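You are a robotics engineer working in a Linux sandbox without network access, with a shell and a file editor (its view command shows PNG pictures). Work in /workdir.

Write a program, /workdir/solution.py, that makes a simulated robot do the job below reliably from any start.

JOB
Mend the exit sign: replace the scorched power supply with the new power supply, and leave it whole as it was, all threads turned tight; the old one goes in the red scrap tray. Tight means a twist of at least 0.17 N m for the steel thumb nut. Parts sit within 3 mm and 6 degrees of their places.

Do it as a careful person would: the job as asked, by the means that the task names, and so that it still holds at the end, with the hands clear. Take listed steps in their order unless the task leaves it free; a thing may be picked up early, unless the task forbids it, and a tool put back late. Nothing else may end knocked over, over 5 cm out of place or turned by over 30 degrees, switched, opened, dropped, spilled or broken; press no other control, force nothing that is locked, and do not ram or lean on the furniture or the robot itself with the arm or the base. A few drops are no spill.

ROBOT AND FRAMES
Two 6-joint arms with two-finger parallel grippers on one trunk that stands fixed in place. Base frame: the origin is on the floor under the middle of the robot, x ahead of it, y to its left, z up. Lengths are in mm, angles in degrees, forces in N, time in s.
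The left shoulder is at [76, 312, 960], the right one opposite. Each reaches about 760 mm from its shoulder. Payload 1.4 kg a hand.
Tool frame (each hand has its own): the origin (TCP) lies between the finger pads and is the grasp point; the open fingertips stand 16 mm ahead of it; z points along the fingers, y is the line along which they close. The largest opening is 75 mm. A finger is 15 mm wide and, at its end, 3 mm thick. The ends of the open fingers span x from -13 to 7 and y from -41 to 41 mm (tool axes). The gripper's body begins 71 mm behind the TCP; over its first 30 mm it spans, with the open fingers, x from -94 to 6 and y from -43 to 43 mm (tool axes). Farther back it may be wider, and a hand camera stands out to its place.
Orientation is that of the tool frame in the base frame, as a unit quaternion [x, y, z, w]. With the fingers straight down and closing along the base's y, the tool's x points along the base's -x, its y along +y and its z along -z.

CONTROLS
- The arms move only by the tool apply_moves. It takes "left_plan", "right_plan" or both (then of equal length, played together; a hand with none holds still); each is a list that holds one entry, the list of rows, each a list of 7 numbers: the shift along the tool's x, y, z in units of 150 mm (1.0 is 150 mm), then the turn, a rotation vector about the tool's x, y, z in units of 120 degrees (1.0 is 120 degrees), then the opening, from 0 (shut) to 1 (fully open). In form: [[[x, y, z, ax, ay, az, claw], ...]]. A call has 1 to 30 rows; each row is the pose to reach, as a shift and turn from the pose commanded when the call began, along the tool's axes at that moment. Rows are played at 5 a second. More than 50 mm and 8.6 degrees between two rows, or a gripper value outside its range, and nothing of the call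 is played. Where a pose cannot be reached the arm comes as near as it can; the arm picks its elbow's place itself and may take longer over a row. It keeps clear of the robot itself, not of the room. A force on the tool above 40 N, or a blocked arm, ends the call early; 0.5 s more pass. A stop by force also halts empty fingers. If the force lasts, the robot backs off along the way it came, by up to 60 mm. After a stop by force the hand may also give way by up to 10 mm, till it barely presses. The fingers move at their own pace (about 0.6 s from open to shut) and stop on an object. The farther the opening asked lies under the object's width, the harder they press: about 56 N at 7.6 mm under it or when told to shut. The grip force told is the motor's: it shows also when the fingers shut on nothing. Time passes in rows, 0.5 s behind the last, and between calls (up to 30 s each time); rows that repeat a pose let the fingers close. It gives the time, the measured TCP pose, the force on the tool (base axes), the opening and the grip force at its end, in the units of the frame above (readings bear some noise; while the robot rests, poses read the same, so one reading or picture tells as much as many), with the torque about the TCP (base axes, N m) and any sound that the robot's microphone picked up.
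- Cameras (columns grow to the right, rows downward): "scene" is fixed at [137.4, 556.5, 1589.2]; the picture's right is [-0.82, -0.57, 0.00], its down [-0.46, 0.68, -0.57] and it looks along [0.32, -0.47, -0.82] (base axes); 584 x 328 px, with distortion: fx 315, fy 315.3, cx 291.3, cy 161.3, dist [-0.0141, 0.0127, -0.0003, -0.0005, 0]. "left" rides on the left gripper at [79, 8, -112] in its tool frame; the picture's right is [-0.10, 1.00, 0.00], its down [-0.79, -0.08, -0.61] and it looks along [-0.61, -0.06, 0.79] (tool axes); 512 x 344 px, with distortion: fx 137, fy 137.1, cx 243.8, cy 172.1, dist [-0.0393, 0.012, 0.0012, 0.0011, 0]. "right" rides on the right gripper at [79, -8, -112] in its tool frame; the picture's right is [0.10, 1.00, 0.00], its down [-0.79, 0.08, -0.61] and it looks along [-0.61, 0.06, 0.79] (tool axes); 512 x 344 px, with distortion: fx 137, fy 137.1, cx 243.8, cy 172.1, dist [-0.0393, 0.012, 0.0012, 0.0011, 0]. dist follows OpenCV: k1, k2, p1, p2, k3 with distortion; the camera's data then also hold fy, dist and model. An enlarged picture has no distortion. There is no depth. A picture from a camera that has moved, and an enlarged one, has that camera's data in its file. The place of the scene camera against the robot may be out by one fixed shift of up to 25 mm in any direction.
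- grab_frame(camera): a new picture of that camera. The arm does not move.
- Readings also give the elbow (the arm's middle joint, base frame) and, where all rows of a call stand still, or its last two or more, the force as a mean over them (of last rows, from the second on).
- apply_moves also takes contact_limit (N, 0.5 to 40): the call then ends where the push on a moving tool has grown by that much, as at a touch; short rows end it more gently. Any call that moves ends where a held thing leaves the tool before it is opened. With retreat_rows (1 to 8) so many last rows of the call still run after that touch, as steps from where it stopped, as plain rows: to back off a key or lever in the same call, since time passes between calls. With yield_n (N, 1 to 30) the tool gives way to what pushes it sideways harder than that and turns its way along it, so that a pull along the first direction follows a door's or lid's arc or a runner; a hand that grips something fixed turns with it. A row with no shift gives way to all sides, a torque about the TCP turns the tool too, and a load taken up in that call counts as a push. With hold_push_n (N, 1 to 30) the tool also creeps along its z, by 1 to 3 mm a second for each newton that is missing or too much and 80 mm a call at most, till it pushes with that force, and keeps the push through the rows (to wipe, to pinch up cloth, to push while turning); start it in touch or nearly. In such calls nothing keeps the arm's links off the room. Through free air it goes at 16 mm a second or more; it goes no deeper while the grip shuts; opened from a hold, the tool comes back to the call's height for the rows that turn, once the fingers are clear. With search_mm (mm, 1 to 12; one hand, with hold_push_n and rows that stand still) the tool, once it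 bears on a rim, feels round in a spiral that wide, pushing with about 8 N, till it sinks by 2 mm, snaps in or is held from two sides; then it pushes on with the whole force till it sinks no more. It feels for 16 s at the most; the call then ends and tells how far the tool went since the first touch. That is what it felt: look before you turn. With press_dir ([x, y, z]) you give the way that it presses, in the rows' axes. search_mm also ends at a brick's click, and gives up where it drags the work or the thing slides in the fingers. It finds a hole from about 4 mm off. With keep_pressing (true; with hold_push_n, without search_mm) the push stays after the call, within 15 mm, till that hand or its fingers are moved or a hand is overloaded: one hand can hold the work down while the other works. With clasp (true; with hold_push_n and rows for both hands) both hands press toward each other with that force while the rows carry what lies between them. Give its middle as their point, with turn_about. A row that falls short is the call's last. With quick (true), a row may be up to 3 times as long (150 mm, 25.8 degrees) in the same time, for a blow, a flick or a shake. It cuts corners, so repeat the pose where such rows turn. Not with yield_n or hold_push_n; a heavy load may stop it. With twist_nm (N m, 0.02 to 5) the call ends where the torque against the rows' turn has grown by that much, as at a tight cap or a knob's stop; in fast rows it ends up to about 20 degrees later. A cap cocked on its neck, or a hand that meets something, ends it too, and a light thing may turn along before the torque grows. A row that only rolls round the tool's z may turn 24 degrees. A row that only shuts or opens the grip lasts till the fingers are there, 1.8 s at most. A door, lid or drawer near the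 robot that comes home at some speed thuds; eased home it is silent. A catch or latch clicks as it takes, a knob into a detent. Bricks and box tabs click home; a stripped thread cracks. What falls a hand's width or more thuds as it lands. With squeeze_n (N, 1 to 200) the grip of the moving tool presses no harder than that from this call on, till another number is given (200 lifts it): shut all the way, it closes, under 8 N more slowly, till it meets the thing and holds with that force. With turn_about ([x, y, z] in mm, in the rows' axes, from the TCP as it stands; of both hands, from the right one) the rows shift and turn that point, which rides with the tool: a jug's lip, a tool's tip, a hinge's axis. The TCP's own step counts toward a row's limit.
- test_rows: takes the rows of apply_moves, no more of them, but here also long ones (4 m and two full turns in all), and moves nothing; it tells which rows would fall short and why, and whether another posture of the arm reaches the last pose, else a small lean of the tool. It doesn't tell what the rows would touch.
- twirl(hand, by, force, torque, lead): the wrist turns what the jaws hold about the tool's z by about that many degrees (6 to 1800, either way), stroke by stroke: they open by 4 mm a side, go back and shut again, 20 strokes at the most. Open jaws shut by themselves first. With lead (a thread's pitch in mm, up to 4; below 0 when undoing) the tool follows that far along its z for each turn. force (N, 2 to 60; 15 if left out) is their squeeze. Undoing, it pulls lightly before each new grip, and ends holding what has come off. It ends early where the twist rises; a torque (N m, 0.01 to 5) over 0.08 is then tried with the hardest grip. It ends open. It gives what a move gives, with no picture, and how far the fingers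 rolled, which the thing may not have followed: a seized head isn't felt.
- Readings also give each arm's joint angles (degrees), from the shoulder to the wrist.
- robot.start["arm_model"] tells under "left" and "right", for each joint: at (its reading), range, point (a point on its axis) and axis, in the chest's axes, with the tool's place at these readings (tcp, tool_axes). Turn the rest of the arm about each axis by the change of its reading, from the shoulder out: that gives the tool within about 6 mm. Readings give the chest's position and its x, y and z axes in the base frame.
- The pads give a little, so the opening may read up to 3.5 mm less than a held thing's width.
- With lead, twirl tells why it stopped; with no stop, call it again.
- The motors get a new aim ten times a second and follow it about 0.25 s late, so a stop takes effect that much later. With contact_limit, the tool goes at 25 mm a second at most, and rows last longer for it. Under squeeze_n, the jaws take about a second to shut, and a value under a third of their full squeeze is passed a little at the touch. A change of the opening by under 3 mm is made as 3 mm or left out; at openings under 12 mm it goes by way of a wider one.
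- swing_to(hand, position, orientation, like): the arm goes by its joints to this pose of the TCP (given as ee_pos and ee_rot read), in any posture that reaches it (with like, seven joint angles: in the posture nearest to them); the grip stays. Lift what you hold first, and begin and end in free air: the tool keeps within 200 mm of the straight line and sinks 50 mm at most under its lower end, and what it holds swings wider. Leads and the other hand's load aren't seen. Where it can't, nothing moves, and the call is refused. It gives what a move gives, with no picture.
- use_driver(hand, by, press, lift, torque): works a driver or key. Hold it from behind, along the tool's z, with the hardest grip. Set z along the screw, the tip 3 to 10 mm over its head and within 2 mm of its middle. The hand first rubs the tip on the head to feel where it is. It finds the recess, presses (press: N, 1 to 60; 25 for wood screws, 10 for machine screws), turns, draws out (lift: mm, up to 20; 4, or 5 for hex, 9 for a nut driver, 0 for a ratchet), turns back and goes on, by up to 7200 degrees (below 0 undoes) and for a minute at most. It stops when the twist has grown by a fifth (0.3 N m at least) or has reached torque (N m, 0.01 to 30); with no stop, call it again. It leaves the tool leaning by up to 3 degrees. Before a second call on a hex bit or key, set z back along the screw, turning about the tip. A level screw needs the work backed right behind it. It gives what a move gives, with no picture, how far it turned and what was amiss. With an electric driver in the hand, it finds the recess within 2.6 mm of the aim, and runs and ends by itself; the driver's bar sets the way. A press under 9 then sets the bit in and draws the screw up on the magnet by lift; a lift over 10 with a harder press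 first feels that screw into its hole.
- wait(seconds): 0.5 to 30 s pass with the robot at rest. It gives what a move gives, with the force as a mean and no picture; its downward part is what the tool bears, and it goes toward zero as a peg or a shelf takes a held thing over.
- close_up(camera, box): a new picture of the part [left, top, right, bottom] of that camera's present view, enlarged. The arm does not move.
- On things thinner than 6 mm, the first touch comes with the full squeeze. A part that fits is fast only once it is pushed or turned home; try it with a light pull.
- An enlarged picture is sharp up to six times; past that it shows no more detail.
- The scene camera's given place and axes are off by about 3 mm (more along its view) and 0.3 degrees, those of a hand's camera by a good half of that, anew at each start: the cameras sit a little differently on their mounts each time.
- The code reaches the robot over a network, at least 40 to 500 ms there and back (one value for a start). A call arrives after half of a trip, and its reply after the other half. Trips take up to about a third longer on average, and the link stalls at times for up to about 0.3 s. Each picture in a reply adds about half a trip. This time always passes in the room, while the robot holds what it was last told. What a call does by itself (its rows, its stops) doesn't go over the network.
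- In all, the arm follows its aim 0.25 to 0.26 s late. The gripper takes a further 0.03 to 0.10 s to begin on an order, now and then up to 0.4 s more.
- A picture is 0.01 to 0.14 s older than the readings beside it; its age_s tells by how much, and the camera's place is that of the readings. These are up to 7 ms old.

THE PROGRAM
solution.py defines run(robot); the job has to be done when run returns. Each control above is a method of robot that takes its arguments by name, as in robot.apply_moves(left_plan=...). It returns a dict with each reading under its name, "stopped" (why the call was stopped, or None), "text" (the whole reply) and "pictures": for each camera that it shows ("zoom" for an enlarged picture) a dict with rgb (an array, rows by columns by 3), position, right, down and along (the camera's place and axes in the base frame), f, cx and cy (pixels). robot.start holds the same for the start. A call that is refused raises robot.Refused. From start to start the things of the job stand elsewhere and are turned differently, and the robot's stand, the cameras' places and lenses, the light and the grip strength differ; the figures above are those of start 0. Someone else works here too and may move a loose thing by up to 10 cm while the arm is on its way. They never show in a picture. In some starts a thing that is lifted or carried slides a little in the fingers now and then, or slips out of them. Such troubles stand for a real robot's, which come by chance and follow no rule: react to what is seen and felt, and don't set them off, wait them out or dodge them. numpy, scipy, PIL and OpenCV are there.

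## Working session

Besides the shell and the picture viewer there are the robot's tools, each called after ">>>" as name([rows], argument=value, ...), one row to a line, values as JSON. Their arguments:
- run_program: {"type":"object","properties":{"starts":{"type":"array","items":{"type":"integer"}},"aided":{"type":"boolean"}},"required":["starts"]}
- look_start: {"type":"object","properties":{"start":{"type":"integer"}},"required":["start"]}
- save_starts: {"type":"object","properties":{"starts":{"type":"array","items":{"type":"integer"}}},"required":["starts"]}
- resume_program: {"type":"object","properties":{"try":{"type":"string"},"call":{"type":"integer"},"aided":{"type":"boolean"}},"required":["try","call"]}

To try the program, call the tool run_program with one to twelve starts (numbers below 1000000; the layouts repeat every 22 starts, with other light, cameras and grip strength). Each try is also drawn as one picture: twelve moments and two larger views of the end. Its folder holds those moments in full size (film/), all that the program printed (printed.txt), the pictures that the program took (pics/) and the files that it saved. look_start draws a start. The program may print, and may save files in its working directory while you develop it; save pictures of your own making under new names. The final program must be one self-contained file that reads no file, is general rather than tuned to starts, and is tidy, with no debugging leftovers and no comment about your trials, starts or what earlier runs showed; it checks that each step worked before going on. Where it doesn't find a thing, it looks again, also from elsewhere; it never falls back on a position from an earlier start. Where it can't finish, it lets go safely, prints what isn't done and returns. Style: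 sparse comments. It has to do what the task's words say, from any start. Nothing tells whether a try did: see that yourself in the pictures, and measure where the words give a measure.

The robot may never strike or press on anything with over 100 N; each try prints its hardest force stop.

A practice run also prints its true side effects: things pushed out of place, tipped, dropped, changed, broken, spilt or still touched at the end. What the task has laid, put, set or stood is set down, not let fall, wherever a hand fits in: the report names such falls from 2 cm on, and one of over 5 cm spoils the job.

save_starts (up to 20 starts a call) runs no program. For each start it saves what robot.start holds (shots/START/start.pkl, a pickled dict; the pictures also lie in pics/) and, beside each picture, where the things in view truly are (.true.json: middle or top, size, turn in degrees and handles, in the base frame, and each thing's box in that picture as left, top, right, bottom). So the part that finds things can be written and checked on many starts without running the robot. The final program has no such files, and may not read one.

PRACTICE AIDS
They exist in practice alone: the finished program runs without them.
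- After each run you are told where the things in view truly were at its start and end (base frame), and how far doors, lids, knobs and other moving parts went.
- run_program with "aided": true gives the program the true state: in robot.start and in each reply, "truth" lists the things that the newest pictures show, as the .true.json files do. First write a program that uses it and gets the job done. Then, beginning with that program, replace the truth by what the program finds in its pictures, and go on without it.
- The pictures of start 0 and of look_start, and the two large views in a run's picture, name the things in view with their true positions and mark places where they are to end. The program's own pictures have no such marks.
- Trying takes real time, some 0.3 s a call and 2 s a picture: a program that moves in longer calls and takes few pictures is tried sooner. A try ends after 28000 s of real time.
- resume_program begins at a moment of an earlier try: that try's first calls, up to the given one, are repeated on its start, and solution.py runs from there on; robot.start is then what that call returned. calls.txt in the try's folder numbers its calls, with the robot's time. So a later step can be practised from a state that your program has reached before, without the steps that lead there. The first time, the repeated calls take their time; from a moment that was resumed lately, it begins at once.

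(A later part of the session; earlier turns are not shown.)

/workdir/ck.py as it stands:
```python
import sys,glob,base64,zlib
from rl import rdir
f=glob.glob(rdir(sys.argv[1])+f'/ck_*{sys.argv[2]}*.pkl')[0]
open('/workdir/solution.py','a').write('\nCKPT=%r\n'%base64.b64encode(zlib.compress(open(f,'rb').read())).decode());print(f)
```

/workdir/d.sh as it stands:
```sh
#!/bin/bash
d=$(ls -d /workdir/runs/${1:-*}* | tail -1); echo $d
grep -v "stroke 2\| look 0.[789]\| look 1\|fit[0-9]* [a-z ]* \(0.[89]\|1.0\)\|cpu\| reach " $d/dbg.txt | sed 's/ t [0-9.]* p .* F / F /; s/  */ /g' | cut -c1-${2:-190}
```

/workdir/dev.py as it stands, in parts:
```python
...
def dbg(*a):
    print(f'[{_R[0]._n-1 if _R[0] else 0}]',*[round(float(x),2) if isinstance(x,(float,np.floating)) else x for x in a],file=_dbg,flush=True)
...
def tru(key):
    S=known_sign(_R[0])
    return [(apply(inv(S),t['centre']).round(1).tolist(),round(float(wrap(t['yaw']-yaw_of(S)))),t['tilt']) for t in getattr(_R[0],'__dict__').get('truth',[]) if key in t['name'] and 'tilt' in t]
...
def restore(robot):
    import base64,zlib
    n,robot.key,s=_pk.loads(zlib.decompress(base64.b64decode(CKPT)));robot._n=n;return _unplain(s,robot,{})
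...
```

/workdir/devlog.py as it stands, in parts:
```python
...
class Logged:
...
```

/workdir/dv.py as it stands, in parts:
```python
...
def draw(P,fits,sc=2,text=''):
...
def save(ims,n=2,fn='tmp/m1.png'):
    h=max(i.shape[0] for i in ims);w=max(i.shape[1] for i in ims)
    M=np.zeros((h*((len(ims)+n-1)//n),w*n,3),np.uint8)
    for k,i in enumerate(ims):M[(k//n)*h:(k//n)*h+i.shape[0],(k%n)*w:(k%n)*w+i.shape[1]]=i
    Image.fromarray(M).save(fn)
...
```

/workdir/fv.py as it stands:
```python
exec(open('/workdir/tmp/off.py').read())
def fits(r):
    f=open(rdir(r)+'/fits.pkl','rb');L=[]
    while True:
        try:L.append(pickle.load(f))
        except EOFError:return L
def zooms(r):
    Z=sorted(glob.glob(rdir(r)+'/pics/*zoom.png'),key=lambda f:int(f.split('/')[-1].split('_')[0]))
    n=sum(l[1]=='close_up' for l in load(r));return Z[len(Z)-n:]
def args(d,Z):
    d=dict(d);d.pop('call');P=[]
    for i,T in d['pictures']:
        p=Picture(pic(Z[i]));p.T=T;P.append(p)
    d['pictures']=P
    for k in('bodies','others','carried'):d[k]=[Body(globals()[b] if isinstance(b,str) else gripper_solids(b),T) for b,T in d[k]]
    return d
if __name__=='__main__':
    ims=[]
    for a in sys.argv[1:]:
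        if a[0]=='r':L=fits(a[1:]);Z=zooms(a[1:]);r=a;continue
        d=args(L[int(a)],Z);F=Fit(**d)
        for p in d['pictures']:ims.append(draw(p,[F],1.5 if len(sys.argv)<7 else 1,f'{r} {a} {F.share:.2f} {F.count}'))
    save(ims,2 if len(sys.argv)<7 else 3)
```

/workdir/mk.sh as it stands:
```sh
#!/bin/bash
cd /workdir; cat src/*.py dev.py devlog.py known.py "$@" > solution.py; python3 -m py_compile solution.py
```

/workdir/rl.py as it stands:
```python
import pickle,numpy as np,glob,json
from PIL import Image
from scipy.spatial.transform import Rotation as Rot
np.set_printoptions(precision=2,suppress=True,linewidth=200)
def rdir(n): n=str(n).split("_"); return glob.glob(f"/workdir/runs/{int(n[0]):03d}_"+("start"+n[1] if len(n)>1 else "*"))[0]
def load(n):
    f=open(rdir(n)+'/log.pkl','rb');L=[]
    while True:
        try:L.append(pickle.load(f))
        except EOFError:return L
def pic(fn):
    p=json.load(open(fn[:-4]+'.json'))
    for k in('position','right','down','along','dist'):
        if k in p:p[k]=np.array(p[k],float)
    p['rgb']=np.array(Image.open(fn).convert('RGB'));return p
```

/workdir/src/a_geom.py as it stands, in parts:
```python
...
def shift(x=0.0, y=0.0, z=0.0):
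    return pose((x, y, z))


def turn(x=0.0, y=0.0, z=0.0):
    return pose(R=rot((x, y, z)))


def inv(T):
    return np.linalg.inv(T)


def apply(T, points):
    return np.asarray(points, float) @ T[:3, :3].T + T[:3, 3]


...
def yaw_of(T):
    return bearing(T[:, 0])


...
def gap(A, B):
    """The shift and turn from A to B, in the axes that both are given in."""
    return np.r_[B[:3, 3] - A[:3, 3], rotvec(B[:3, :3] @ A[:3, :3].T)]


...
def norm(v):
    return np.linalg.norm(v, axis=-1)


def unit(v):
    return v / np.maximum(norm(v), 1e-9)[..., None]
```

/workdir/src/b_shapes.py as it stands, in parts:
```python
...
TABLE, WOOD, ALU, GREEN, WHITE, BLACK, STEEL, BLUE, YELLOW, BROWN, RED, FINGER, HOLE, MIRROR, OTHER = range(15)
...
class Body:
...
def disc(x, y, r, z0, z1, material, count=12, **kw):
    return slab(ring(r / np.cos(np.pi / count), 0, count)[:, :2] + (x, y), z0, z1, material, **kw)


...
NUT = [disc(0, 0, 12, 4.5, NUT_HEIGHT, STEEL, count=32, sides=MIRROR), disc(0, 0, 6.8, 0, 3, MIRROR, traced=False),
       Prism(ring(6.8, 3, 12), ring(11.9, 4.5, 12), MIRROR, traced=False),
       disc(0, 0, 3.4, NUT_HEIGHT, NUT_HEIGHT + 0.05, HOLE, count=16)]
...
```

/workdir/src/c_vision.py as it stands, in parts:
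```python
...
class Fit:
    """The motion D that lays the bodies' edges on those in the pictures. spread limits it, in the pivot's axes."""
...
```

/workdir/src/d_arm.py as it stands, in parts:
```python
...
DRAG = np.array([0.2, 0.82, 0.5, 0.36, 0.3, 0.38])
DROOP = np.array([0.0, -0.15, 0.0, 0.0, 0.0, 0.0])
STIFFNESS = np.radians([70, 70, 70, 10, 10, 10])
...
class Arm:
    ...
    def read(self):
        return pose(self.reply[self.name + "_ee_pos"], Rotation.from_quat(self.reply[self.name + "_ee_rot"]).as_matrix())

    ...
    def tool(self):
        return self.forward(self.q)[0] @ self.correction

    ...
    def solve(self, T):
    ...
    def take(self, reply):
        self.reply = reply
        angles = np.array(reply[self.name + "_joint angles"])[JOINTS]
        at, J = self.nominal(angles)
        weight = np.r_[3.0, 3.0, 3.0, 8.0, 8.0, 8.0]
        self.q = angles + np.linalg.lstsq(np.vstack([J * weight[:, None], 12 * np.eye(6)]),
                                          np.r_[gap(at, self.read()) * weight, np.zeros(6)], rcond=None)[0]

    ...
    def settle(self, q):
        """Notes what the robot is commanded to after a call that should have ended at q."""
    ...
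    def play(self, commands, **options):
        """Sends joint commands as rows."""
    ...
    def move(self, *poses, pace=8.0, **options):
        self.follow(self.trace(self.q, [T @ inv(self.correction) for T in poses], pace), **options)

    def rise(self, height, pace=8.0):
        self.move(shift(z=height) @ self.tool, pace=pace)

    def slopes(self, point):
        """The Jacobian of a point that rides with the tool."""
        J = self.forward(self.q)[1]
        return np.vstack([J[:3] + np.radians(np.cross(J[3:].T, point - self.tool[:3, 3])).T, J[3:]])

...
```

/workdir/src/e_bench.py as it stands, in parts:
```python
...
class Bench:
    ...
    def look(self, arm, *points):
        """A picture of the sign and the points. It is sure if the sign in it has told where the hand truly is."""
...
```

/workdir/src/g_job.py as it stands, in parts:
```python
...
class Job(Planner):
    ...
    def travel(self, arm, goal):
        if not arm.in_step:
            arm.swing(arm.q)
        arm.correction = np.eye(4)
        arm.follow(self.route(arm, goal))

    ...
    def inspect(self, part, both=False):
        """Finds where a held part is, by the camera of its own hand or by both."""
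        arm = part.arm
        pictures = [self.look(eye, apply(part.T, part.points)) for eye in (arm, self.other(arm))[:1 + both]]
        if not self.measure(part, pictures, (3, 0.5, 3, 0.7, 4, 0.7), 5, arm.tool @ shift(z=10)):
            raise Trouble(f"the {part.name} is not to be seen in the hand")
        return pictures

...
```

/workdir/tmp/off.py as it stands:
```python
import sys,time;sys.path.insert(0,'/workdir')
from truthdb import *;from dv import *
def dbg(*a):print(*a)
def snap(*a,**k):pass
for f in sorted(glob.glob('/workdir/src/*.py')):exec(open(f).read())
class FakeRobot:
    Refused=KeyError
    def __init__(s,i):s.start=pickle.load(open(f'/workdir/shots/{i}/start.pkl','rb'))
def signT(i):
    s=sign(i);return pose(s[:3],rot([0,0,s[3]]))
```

```bash
cd /workdir && python3 - <<'E'
from rl import *
L=load(22);print(L[-3][3]['time'],L[-1][3]['text'])
E
cat > ex7.py <<'E'
def run(robot):
    robot=Logged(robot);J=restore(robot);rng=np.random.default_rng(0)
    part=[p for p in J.parts if p.arm][0];arm=part.arm;place=part.home@turn(z=yaw_of(inv(part.home)@part.T))
    key=part.name.split()[-1]
    def T():return [t for t in tru(key) if t[0][2]>40 and t[0][0]*place[0,3]>0]
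    for k in range(14):
        J.travel(arm,shift(*rng.normal(0,4,2),part.rim+16-place[2,3])@place@inv(part.place))
        J.inspect(part)
        arm.move(shift(*rng.normal(0,1.3,2),part.rim+3-place[2,3])@place@inv(part.place),pace=4)
        dbg('TRIAL',k,gap(part.T,place),T());t=arm.reply['time']
        arm.take(robot.apply_moves(**{arm.name+'_plan':[[[0]*7]*2]},hold_push_n=4,search_mm=5,press_dir=(-arm.tool[2,:3]).tolist()))
        try:arm.settle(arm.q)
        except Trouble:pass
        dbg('search',arm.reply['time']-t,gap(part.T,place),T(),arm.reply[arm.name+'_contact_force'],[l for l in arm.reply['text'].split('\n') if not l.startswith(('left_','right_','chest','time','stopped')) and 'allow' not in l])
        arm.rise(24,pace=4)
E
./mk.sh ex7.py; python3 ck.py 19 over4
```

```text
/workdir/runs/019_start3/ck_493_over4.pkl
Traceback (most recent call last):
  File "<stdin>", line 2, in <module>
KeyError: 'time'
```

>>> resume_program(try="019_start3", call=493, aided=true)

```text
start 3: the program ran to its end; ended at 1366 s after 72 calls; force stops 0; side effects: exit nut is still touched; picture: runs/023_start3/film.png
truly, at the start (base frame, mm): green sign hood middle [484.0, 106.0, 790.0], turned -83.0 degrees; black end clamp middle [470.0, 233.0, 793.0], turned -83.0 degrees; black end clamp middle [499.0, -21.0, 793.0], turned 97.0 degrees; new power supply middle [465.0, 407.0, 758.0], turned 77.0 degrees; steel thumb nut middle [469.0, 239.0, 821.0], turned -83.0 degrees; steel thumb nut middle [500.0, -27.0, 821.0], turned -83.0 degrees; scrap tray top [601.0, -185.0, 750.0], turned -77.0 degrees; blue plug lead middle [315.0, 522.0, 749.0]; blue barrel plug middle [405.0, 499.0, 753.0], turned -83.0 degrees; red plug lead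 middle [302.0, 636.0, 749.0]; blue barrel plug middle [397.0, 565.0, 753.0], turned -83.0 degrees; red barrel plug middle [392.0, 613.0, 753.0], turned -83.0 degrees; red barrel plug middle [384.0, 679.0, 753.0], turned -83.0 degrees; red scrap tray middle [601.0, -185.0, 761.0], turned -77.0 degrees
truly, at the end (base frame, mm): green sign hood middle [484.0, 107.0, 790.0], turned -83.0 degrees; black end clamp middle [469.0, 233.0, 793.0], turned -83.0 degrees; black end clamp middle [499.0, -20.0, 793.0], turned 98.0 degrees; steel thumb nut middle [450.0, 321.0, 754.0], turned 170.0 degrees; steel thumb nut middle [489.0, -32.0, 845.0], turned -105.0 degrees; red scrap tray middle [601.0, -185.0, 761.0], turned -77.0 degrees; exit sign leaflet middle [633.0, 208.0, 895.0], turned -84.0 degrees; blue barrel plug middle [405.0, 499.0, 753.0], turned -83.0 degrees; blue plug lead middle [315.0, 522.0, 749.0]; red plug lead middle [302.0, 636.0, 749.0]
```

```bash
cd /workdir; ./d.sh 023 260
```

```text
/workdir/runs/023_start3
[496] TRIAL 0 [ -1.96 1.39 -17.51 0.29 0.21 -0.03] [([136.8, -0.8, 94.0], -16, 1)]
[497] !! apply_moves None stopped in row 2 (right hand): it sank and bears again, or is held from two sides; the commanded pose is now the measured one None
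[497] search 9.7 [ 2.46 1.3 -3.61 0.96 -0.06 0.55] [([133.9, 0.5, 81.0], -23, 0)] [-0.4, 0.6, -1.8] ['the right tool went since the first touch: [-0.3, 2.1, -10.6]']
[502] TRIAL 1 [ -2.73 -0.08 -17.64 0.29 0.38 -0.01] [([135.8, -0.7, 93.0], -22, 0)]
[503] search 18.4 [ 2.14 -0.14 -1.19 -1.52 -2.69 0.27] [([133.9, 0.5, 81.0], -23, 0)] [-1.8, -2.3, 4.2] ['the right tool went since the first touch: [-0.2, -0.1, -2.3]']
[507] TRIAL 2 [ 1.03 2.72 -14.12 -0.27 1.89 -0.64] [([133.5, -3.5, 91.0], -21, 2)]
[508] search 17.2 [ 5.35 1.27 -12.87 -6.1 -1.65 -1.05] [([131.8, -0.3, 91.0], -21, 5)] [5.0, 1.7, 5.3] ['the right tool went since the first touch: [2.2, 1.0, -0.4]']
[512] TRIAL 3 [-10.99 34.2 5.22 7.21 3.7 0.42] [([147.2, -33.2, 71.0], -22, 9)]
[513] !! apply_moves None stopped in row 2 (right hand): it sank and bears again, or is held from two sides; the commanded pose is now the measured one None
[513] search 5.7 [-11.14 39.63 13.11 8.09 3.45 0.5 ] [([147.6, -38.3, 64.0], -22, 10)] [1.0, 0.1, 0.1] ['the right tool went since the first touch: [-4.5, -1.2, -7.0]']
[518] TRIAL 4 [ -1.58 -0.45 -13.98 0.31 0.12 0.15] [([139.0, 0.9, 91.0], -22, 1)]
[519] search 9.0 [ 1.83 12.18 -10.11 -3.84 -1.17 -0.5 ] [([137.6, -11.0, 89.0], -22, 3)] [-3.7, -2.0, 4.4] ['the right tool went since the first touch: [-12.2, -0.1, -2.3]']
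[523] TRIAL 5 [-5.15 19.74 -0.71 5.12 1.49 0.15] [([141.8, -18.5, 78.0], -22, 6)]
[524] search 17.7 [-5.76 19.35 0.38 6.15 0.21 0.12] [([141.8, -18.5, 77.0], -22, 7)] [0.0, 1.1, 7.6] ['the right tool went since the first touch: [-0.2, 0.1, -0.2]']
[528] TRIAL 6 [ -5.69 -16.53 -8.12 -3.89 1.04 0.05] [([142.8, 16.6, 85.0], -22, 4)]
[529] search 19.1 [ -2.89 -20.05 0.46 -8.7 -2.09 -0.06] [([141.2, 19.8, 79.0], -22, 9)] [-2.0, -2.4, 3.2] ['the right tool went since the first touch: [-0.3, 1.0, 0.9]']
[533] TRIAL 7 [-7.56 18.22 -1.92 4.9 2.96 0.35] [([145.0, -16.9, 79.0], -22, 7)]
[534] search 17.2 [-10.34 17.38 -0.2 7.37 3.49 0.66] [([144.9, -17.9, 78.0], -22, 9)] [-6.0, -3.6, 4.9] ['the right tool went since the first touch: [-0.1, -0.6, -0.5]']
[538] TRIAL 8 [ 7.36 -20.7 -2.83 -3.97 -1.96 -0.71] [([128.1, 20.3, 80.0], -21, 4)]
[539] search 17.9 [ 10.71 -20.62 0.37 -8.37 -4.86 -0.86] [([128.2, 21.3, 79.0], -21, 9)] [2.6, 0.6, 7.0] ['the right tool went since the first touch: [-0.1, 0.0, 0.7]']
[543] TRIAL 9 [-6.41 19.52 -0.61 4.64 2.46 0.23] [([141.7, -19.5, 77.0], -22, 6)]
[544] search 17.2 [-3.35 20.75 2.04 0.71 0.85 0.01] [([141.7, -19.5, 76.0], -22, 2)] [-1.0, -1.4, 5.5] ['the right tool went since the first touch: [-0.4, 0.0, -1.0]']
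[548] TRIAL 10 [-0.69 20.21 -0.84 5.07 1.42 0.12] [([137.7, -19.1, 77.0], -22, 6)]
[549] search 17.3 [-1.31 19.7 0.1 7.71 0.64 0.11] [([137.7, -19.1, 78.0], -22, 8)] [0.0, 2.6, 8.6] ['the right tool went since the first touch: [0.1, 0.1, 0.4]']
[553] TRIAL 11 [ -8.1 -26.58 -3.38 -4.98 0.51 -0.01] [([147.0, 27.2, 81.0], -22, 5)]
[554] search 17.8 [ -3.95 -28.19 1.27 -8.06 -0.02 0.41] [([145.3, 29.4, 78.0], -23, 8)] [-2.0, -4.2, 3.6] ['the right tool went since the first touch: [-0.1, -0.3, 0.3]']
[558] TRIAL 12 [ 3.83 10.18 -12.85 2.23 -0.32 -0.06] [([136.0, -7.8, 90.0], -22, 3)]
[559] search 17.1 [ 3.6 10.32 -11.33 0.82 -1.73 -0.18] [([136.9, -8.9, 89.0], -22, 2)] [2.6, 1.5, 6.6] ['the right tool went since the first touch: [-0.3, -0.6, -0.6]']
[563] TRIAL 13 [-1.74 7.41 -9.05 1.3 1.58 -0.02] [([140.2, -6.3, 86.0], -22, 2)]
[564] search 17.6 [-0.85 7.17 -7.88 -0.17 0.53 -0.09] [([140.2, -6.3, 86.0], -22, 1)] [-0.8, -1.3, 6.2] ['the right tool went since the first touch: [-0.3, -0.3, -0.4]']
```

```bash
cd /workdir; cat > ex7.py <<'E'
def run(robot):
    robot=Logged(robot);J=restore(robot);rng=np.random.default_rng(0)
    part=[p for p in J.parts if p.arm][0];arm=part.arm;place=part.home@turn(z=yaw_of(inv(part.home)@part.T))
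    key=part.name.split()[-1]
    def T():return [t for t in tru(key) if t[0][2]>40 and t[0][0]*place[0,3]>0]
    def tap(orbit,low):
        point,miss=part.T[:3,3],gap(part.T,place)
        S=arm.slopes(point);arc=S[:3,1];miss[:2]+=(point[2]-part.rim)*arc[:2]/arc[2]
        sh=np.eye(6)[1];W=lambda v:np.r_[0,0,0,np.linalg.solve(S[[0,1,5],3:],v)]
        aim=arm.q_command+W(0.7*miss[[0,1,5]]);aim[1]=arm.q[1]+DROOP[1]
        rows=[aim+sh*((part.rim+3-point[2])/S[2,1]-DRAG[1])]*3+[aim+sh*((z-point[2])/S[2,1]+DRAG[1]) for z in np.linspace(part.rim+3,part.rim-low,4)]
        end=rows[-1]
        if orbit:rows+=[end+W((r*np.cos(k*np.pi/3),r*np.sin(k*np.pi/3),0)) for k,r in enumerate(orbit*np.r_[.5,.7,.8,.9,1,1,1,1,1,.9,.8,.7,.5,.3,0])]
        arm.play(rows)
    def pull(F,N):
        S=arm.slopes(part.T[:3,3]);give=np.degrees(np.r_[F,-N]@S[:3])/1000/STIFFNESS
        end=arm.q+DROOP+give+DRAG*np.clip(3*give,-1,1)*(0,1,0,1,1,0)
        arm.play([arm.q_command+(end-arm.q_command)*s for s in(.6,.85,1,1)])
    def log(tag):
        g=gap(part.T,place)[:3];J.look(arm,apply(part.T,part.points))
        dbg(tag,g,gap(part.T,place)[:3],arm.reply[arm.name+'_contact_force'])
        return part.T[2,3]<part.rim-2.5
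    for k in range(12):
        J.travel(arm,shift(*rng.normal(0,4,2),part.rim+16-place[2,3])@place@inv(part.place))
        J.inspect(part)
        arm.move(shift(z=part.rim+4-place[2,3])@place@inv(part.place))
        dbg('TRIAL',k,gap(part.T,place),T())
        if k%3==2:
            tap(0,5);F=0.6
            for i in range(14):
                before=part.T[:2,3]
                if log(f'pull {F:.1f}'):break
                moved=norm(part.T[:2,3]-last) if i else 1;last=part.T[:2,3]
                F+=0.3*(moved<0.3)-0.2*(moved>1.5)
                pull(F*unit(gap(part.T,place)[:2]+rng.normal(0,.15,2)),1.5)
        else:
            for i in range(10):
                tap(*[(0,9),(7,5)][k%3])
                if log('tap'):break
        arm.rise(20,pace=4)
E
./mk.sh ex7.py; python3 ck.py 19 over4
```

```text
/workdir/runs/019_start3/ck_493_over4.pkl
```

>>> resume_program(try="019_start3", call=493, aided=true)

```text
start 3: the program ran to its end; ended at 1356 s after 228 calls; force stops 0; side effects: exit nut is still touched; picture: runs/024_start3/film.png
truly, at the start (base frame, mm): green sign hood middle [484.0, 106.0, 790.0], turned -83.0 degrees; black end clamp middle [470.0, 233.0, 793.0], turned -83.0 degrees; black end clamp middle [499.0, -21.0, 793.0], turned 97.0 degrees; new power supply middle [465.0, 407.0, 758.0], turned 77.0 degrees; steel thumb nut middle [469.0, 239.0, 821.0], turned -83.0 degrees; steel thumb nut middle [500.0, -27.0, 821.0], turned -83.0 degrees; scrap tray top [601.0, -185.0, 750.0], turned -77.0 degrees; blue plug lead middle [315.0, 522.0, 749.0]; blue barrel plug middle [405.0, 499.0, 753.0], turned -83.0 degrees; red plug lead middle [302.0, 636.0, 749.0]; blue barrel plug middle [397.0, 565.0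, 753.0], turned -83.0 degrees; red barrel plug middle [392.0, 613.0, 753.0], turned -83.0 degrees; red barrel plug middle [384.0, 679.0, 753.0], turned -83.0 degrees; red scrap tray middle [601.0, -185.0, 761.0], turned -77.0 degrees
truly, at the end (base frame, mm): green sign hood middle [485.0, 106.0, 790.0], turned -83.0 degrees; black end clamp middle [469.0, 233.0, 793.0], turned -83.0 degrees; black end clamp middle [499.0, -22.0, 793.0], turned 97.0 degrees; steel thumb nut middle [450.0, 321.0, 754.0], turned 170.0 degrees; steel thumb nut middle [500.0, -30.0, 856.0], turned -105.0 degrees; red scrap tray middle [601.0, -185.0, 761.0], turned -77.0 degrees; exit sign leaflet middle [633.0, 208.0, 895.0], turned -84.0 degrees; blue plug lead middle [315.0, 522.0, 749.0]; red plug lead middle [302.0, 636.0, 749.0]
```

```bash
cd /workdir; ./d.sh 024 260
```

```text
/workdir/runs/024_start3
[496] TRIAL 0 [ -1.22 1.41 -15.15 0.25 0.37 0.24] [([135.8, -0.7, 91.0], -16, 0)]
[498] tap [ -1.85 0.09 -13.65] [ -1.81 -0.49 -14.96] [-3.9, -2.7, 1.1]
[500] tap [ -1.52 -0.09 -14.72] [ -1.8 -0.28 -14.9 ] [-3.2, -0.8, 2.0]
[502] tap [ -1.59 0.82 -14.95] [ -2.02 0.93 -15.05] [-7.3, -3.6, 1.9]
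[504] tap [-0.34 0.21 -9.93] [-0.45 0.1 -9.37] [-0.2, -0.4, 0.6]
[508] TRIAL 1 [ -1.03 0.46 -20.45 -0.03 -0.04 0.16] [([136.9, 0.1, 97.0], -21, 1)]
[510] tap [ 0.69 -0.88 -10.04] [ 1.59 -0.82 -10.59] [1.7, 1.6, 0.8]
[514] TRIAL 2 [ -1.65 0.92 -18.05 0.19 0.01 -0.23] [([134.7, -1.6, 94.0], -20, 0)]
[516] pull 0.6 [ 0.61 0.54 -11.11] [ 1.19 0.36 -11.28] [-7.2, -2.9, -1.3]
[520] TRIAL 3 [ -0.77 1.26 -17.64 0.17 0.09 -0.07] [([139.9, -0.2, 93.0], -21, 0)]
[522] tap [ -0.04 0.78 -13.11] [ -2.42 -0.65 -13.99] [-6.2, -3.6, 1.9]
[524] tap [ -2.78 -1.13 -14.38] [ -1.3 -0.29 -13.91] [1.3, 0.3, 1.4]
[526] tap [ 0.18 1.57 -14.11] [ -1.61 1.15 -13.92] [2.9, 1.2, 5.3]
[528] tap [ -0.85 0.9 -13.76] [ -0.56 0.81 -13.9 ] [2.2, 1.1, 3.2]
[530] tap [ 0.95 -1.34 -13.26] [ 1.33 -1.58 -13.86] [-3.5, -2.3, 3.1]
[532] tap [ 0.25 0.85 -14.15] [ 0.21 0.87 -13.92] [-3.1, -3.2, 2.8]
[534] tap [ 0.78 0.37 -13.78] [ 0.37 0.21 -13.8 ] [-6.9, -4.1, 1.4]
[536] tap [ 0.5 0.55 -13.65] [ 0.2 0.63 -13.81] [-1.2, -1.2, 6.2]
[538] tap [ -0.85 1.05 -13.85] [ -0.1 1.38 -13.86] [-0.9, -1.5, 3.9]
[540] tap [ -0.32 0.6 -14.12] [ 0.05 0.79 -13.85] [-3.1, -1.1, 3.2]
[544] TRIAL 4 [ 0.71 -2.52 -22.75 -0.61 -0.16 -0.03] [([133.0, 1.6, 101.0], -21, 1)]
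[546] tap [ 0.33 -0.93 -5.17] [ 2.62 -0.24 -5.71] [3.0, 1.5, 0.2]
[550] TRIAL 5 [ -0.62 1.49 -22.08 0.18 0.04 -0.11] [([137.8, -1.0, 99.0], -21, 0)]
[552] pull 0.6 [ -0.58 0.02 -12.21] [ -0.3 -0.48 -13.53] [-5.0, -3.6, 1.0]
[554] pull 0.6 [ 0.13 0.36 -13.6 ] [ -0.22 -0.09 -13.54] [-2.1, -1.6, 1.9]
[556] pull 0.6 [ -0.09 -0.14 -13.54] [ -0.26 -0.09 -13.52] [-2.1, -2.0, 1.5]
[558] pull 0.9 [ 0.09 -0.11 -13.66] [ -0.22 -0.08 -13.54] [0.9, 0.0, 4.6]
[560] pull 1.2 [ 1.62 -0.83 -13.38] [ 1.68 -0.36 -13.53] [0.9, -0.1, 4.4]
[562] pull 1.0 [ -2.15 -0.56 -13.39] [ 1.04 -0.05 -13.58] [-1.3, 0.3, 1.2]
[564] pull 1.0 [ -0. -0.45 -13.81] [ 0.93 -0.05 -13.71] [-1.0, 1.3, 3.4]
[566] pull 1.3 [ -1.44 1.09 -13.41] [ -1.43 1.05 -13.7 ] [-1.6, 0.3, 2.8]
[568] pull 1.1 [ 1.74 1.03 -14.05] [ -1.27 0.78 -13.61] [2.0, 0.7, 4.1]
[570] pull 1.1 [ 2.46 -1.72 -13.63] [ 2.07 -2.24 -13.49] [-0.6, -0.3, 1.3]
[572] pull 0.9 [ -0.11 -2.15 -13.61] [ 1.66 -1.8 -13.59] [2.1, 1.5, 3.6]
[574] pull 0.9 [ 0.19 0.1 -13.21] [ 0.71 -0.14 -13.63] [-1.9, -0.7, 2.6]
[576] pull 0.7 [ 0.17 -0.66 -13.62] [ 0.64 -0.09 -13.66] [-1.3, -0.9, 2.1]
[578] pull 1.0 [ 0.37 -0.23 -13.65] [ 0.6 -0.08 -13.65] [3.9, 3.1, 4.2]
[583] TRIAL 6 [ -0.79 1.29 -17.32 0.23 0.19 -0.12] [([137.8, -1.0, 93.0], -21, 1)]
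[585] tap [ -0.11 0.03 -12.97] [ 0.11 -0.39 -13.39] [1.8, 0.4, 3.4]
[587] tap [ -0.59 0.17 -13.45] [ -0.49 0.39 -13.3 ] [1.6, 0.8, 4.1]
[589] tap [ -1.58 1.37 -13.07] [ -0.83 1.29 -13.23] [-2.1, -1.1, 0.2]
[591] tap [ -0.16 0.75 -13.1 ] [ -0.38 0.77 -13.16] [-1.8, -1.6, 1.7]
[593] tap [ 0.54 0.48 -12.99] [ -0.06 0.18 -13.11] [-4.9, -3.6, 1.2]
[595] tap [ 0.16 0.95 -13.15] [ 0.06 0.92 -13.04] [-7.8, -3.4, 1.3]
[597] tap [ -0.75 0.43 -13.1 ] [ -0.11 0.78 -13.05] [-5.0, -2.8, 2.2]
[599] tap [ 1.52 -0.5 -13. ] [ 1.61 -0.55 -13.01] [-7.0, -4.3, 1.2]
[601] tap [ 0.34 0.97 -13.19] [ 0.7 1.19 -13.03] [1.0, -1.0, 2.7]
[603] tap [ 0.35 0.45 -12.44] [ 0.59 0.19 -12.88] [-6.9, -4.5, 1.2]
[607] TRIAL 7 [ -0.9 -0.43 -19.75 0.09 0.24 -0.06] [([140.1, 1.8, 98.0], -22, 0)]
[609] tap [ 1.95 -0.02 -11.73] [ 0.66 -0.91 -13.26] [2.7, 0.0, 4.3]
[611] tap [ -1.09 2.88 -13.25] [ -0.22 2.77 -13.41] [-7.7, -3.9, 1.2]
[613] tap [ 0.87 0.98 -13.72] [ 0.38 1.32 -13.37] [1.5, 1.5, 3.3]
[615] tap [ 0.87 -0.86 -13.25] [ 1.84 -0.76 -13.31] [2.2, 0.1, 3.0]
[617] tap [ 1.78 -0.86 -13.42] [ 1.3 -0.95 -13.33] [4.9, 3.8, 5.1]
[619] tap [ -2.2 2.29 -13.32] [ -2.61 1.83 -13.38] [0.3, 0.4, 2.5]
[621] tap [ -1.34 1.49 -13.28] [ -1.49 1.76 -13.33] [-1.4, -1.1, 4.0]
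[623] tap [ 0.65 0.99 -13.37] [ 1.16 1.04 -13.29] [-2.1, -0.7, 1.7]
[625] tap [ 0.18 -0.03 -13.22] [ 0.12 -0.1 -13.27] [2.1, 0.6, 5.4]
[627] tap [ -2.16 1.53 -13.63] [ -2.43 1.63 -13.42] [-0.3, -0.3, 2.8]
[631] TRIAL 8 [ -1.92 3.14 -15.29 0.84 0.33 -0.02] [([138.7, -2.1, 94.0], -22, 1)]
[633] pull 0.6 [ 0.35 -1.03 -11.95] [ 0.16 -1.71 -13.14] [-0.7, -0.9, 1.2]
[635] pull 0.6 [ -0.98 -1.02 -12.79] [ -0.16 -1.02 -13.17] [3.1, 2.5, 4.4]
[637] pull 0.6 [ -0.56 0.41 -13.07] [ -0.5 -0.12 -13.21] [-3.7, -2.4, 1.4]
[639] pull 0.6 [ 1.33 0.69 -13.19] [ 0.59 0.6 -13.06] [-3.2, -1.2, 1.5]
[641] pull 0.6 [ -1.71 -0.91 -13.1 ] [ 0.52 0.64 -13.28] [-3.7, -2.4, 1.4]
[643] pull 0.9 [ -0.08 -0.32 -13.38] [ 0.44 0.4 -13.35] [2.8, 1.3, 5.6]
[645] pull 1.2 [ -0.37 0.24 -13.51] [ 0.32 0.18 -13.32] [0.3, 1.4, 4.7]
[647] pull 1.5 [ -3.38 -1.97 -13.17] [ -3.32 -1.93 -13.29] [-1.9, -0.3, 2.6]
[649] pull 1.3 [ 1.11 0.28 -13.54] [ -2.79 -1.59 -13.12] [3.8, 2.4, 5.0]
[651] pull 1.3 [ -0.66 1.29 -13.04] [ -1.23 0.75 -13.21] [-3.2, -4.1, 2.4]
[653] pull 1.1 [ 3.47 -3.95 -13.62] [ 4.43 -3.01 -13.55] [-1.4, -0.8, -0.2]
[655] pull 0.9 [ 1. -2.37 -12.81] [ 3.52 -1.99 -13.17] [-2.3, -0.2, 2.1]
[657] pull 0.9 [ 2.62 0.36 -9.73] [ 2.77 0.36 -9.48] [0.3, 1.6, 0.8]
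[661] TRIAL 9 [ -1.2 0.96 -19.5 0.1 0.07 -0.12] [([137.9, 0.0, 97.0], -22, 0)]
[663] tap [ -0.01 0.97 -12.12] [ 0.56 0.7 -13.21] [4.2, 2.1, 2.4]
[665] tap [ -0.11 0.76 -12.66] [ 0.27 0.94 -13.09] [1.0, 0.3, 4.1]
[667] tap [ 1.55 -0.77 -12.72] [ 1.08 -1.55 -12.83] [-5.9, -5.3, 2.2]
[669] tap [ -1.59 0.57 -12.64] [ -0.29 1.17 -12.96] [-7.2, -4.7, 1.0]
[671] tap [ 0.61 1.62 -13.65] [ -0.51 1.56 -12.99] [3.8, 1.8, 2.4]
[673] tap [ -1.01 1.2 -12.78] [ -0.66 1.47 -12.96] [3.2, 2.5, 6.3]
[675] tap [ -0.41 1.09 -12.46] [ -0.21 0.54 -12.88] [-6.5, -4.5, 0.5]
[677] tap [ 0.32 -1.03 -13.56] [ 0.18 -0.35 -12.86] [3.9, 1.7, 4.9]
[679] tap [ 0.32 0.58 -12.56] [ -0.19 0.29 -12.88] [3.1, 1.2, 5.3]
[681] tap [ -1.02 0.74 -12.54] [ -0.44 0.71 -12.82] [-1.6, -1.1, 2.1]
[685] TRIAL 10 [ 1.65 -2.63 -19.23 -0.53 -0.25 0.11] [([137.4, 4.1, 97.0], -22, 1)]
[687] tap [ 2.83 0.26 -11.9 ] [ 2.58 -0.02 -12.65] [0.2, 1.4, 1.1]
[691] TRIAL 11 [ -0.64 -1.59 -18.76 -0.12 -0.08 0.21] [([140.3, 3.8, 97.0], -22, 0)]
[693] pull 0.6 [ 0.44 0.03 -12.5 ] [ -1.3 -1.35 -13.35] [-4.3, -2.0, -0.5]
[695] pull 0.6 [ -0.64 -0.48 -12.94] [ -1.29 -1.09 -13.25] [-4.1, -3.1, 1.9]
[697] pull 0.9 [ 1.51 0.15 -13.32] [ 0.91 0.24 -13.3 ] [-0.3, -0.5, 0.9]
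[699] pull 0.7 [ -2.07 -0.74 -13.15] [ 0.78 0.24 -13.43] [-3.9, -1.1, 2.3]
[701] pull 1.0 [ -0.53 -0.31 -13.45] [ 0.48 0.27 -13.46] [-4.0, -0.9, 2.2]
[703] pull 1.3 [ -0.47 -1.58 -13.44] [ -0.3 -1.12 -13.4 ] [-4.4, -1.7, 2.0]
[705] pull 1.1 [ 2.24 2.71 -13.62] [ -0.91 0.91 -13.39] [-1.5, -0.7, 1.6]
[707] pull 0.9 [ -0.44 -0.6 -13.4 ] [ -0.52 0.22 -13.33] [-1.0, -0.3, 4.5]
[709] pull 0.9 [ -0.1 0.45 -13.34] [ -0.53 0.2 -13.35] [-4.1, -1.8, 2.0]
[711] pull 1.2 [ 3.2 -1.43 -13.88] [ 2.34 -1.61 -13.34] [6.5, 1.6, 5.6]
[713] pull 1.0 [ -1.74 -1.45 -13.18] [ 1.42 -0.76 -13.42] [6.9, 3.8, 3.7]
[715] pull 1.0 [ 0.43 -0.51 -13.11] [ 1.4 -0.74 -13.4 ] [1.7, 1.2, 2.8]
[717] pull 1.3 [ -1.14 2.21 -13.28] [ -1.11 2.26 -13.51] [-1.4, -0.2, 3.4]
[719] pull 1.1 [ 0.87 -0.72 -13.69] [ -0.4 -0.13 -13.38] [-0.5, -0.2, 3.5]
```

```bash
cd /workdir && ls runs/021_start4/pics | head -5; ls runs/021_start4/pics | wc -l; ls -l --time-style=full-iso runs/021_start4 runs/020_start4 | cut -c30-; cat > tmp/n3.py <<'E'
exec(open('/workdir/fv.py').read().split("if __name__")[0])
L=fits('24');Z=zooms('24');ims=[]
K=[k for k,d in enumerate(L) if d['bodies'][0][0]=='NUT']
for r,rh in ((12,3.4),(11.8,3.4),(11.6,3.4),(11.6,3.2)):
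  out=[]
  for k in K[:8]:
    d=args(L[k],Z);T=d['bodies'][0].T;S=[disc(0,0,r,4.5,15,STEEL,count=32,sides=MIRROR),*NUT[1:3],disc(0,0,rh,15,15.05,HOLE,count=16)]
    for _ in range(3):
        d['bodies']=[Body(S,T)];F=Fit(**d);T=F.D@T
    out.append((round(float(norm(T[:3,3]-d['pictures'][0].T[:3,3])),1),round(float(F.share),2)))
    if r==11.6 and rh==3.2 and k in (K[0],K[7]):ims.append(draw(d['pictures'][0],[F],2))
  print(r,rh,out)
print([round(float(norm(L[k]['bodies'][0][1][:3,3]-L[k]['pictures'][0][1][:3,3])),1) for k in K])
save([i[100:560,250:800] for i in ims],2)
E
python3 tmp/n3.py
```

```text
000_left.json
000_left.png
000_right.json
000_right.png
000_scene.json
6


824 1970-01-01 00:00:00.000000000 +0000 calls.txt
728 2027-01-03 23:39:51.061141470 +0000 dbg.txt
096 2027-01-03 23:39:56.388426531 +0000 film
517 1970-01-01 00:00:00.000000000 +0000 film.png
  0 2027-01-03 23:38:40.816423769 +0000 fits.pkl
805 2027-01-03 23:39:51.061141470 +0000 log.pkl
096 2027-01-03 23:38:40.317161977 +0000 pics
  0 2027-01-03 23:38:40.304423750 +0000 printed.txt
162 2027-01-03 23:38:39.919950850 +0000 solution.py



642 1970-01-01 00:00:00.000000000 +0000 calls.txt
691 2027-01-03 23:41:53.160748312 +0000 dbg.txt
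096 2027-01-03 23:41:58.620430999 +0000 film
960 1970-01-01 00:00:00.000000000 +0000 film.png
  0 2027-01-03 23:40:36.676428004 +0000 fits.pkl
777 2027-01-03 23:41:53.160748312 +0000 log.pkl
096 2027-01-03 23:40:36.198791729 +0000 pics
  0 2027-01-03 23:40:36.195549500 +0000 printed.txt
313 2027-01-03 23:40:35.837309291 +0000 solution.py
12 3.4 [(153.2, 0.92), (155.3, 0.96), (154.9, 0.94), (155.8, 0.91), (155.9, 0.95), (156.1, 0.93), (156.1, 0.89), (156.0, 0.95)]
11.8 3.4 [(153.1, 0.87), (154.1, 0.96), (153.9, 0.97), (154.8, 0.94), (154.8, 0.95), (154.8, 0.93), (154.8, 0.92), (154.8, 0.95)]
11.6 3.4 [(152.2, 0.88), (153.1, 0.96), (153.2, 0.97), (153.6, 0.93), (154.0, 0.98), (154.0, 0.97), (153.8, 0.91), (153.5, 0.95)]
11.6 3.2 [(151.8, 0.88), (152.7, 0.97), (152.6, 0.98), (153.2, 0.93), (153.4, 0.98), (153.6, 0.96), (153.0, 0.91), (153.2, 0.98)]
[152.2, 152.6, 153.9, 154.2, 155.0, 155.4, 155.7, 155.9, 155.9, 155.9, 156.0, 155.8]
```

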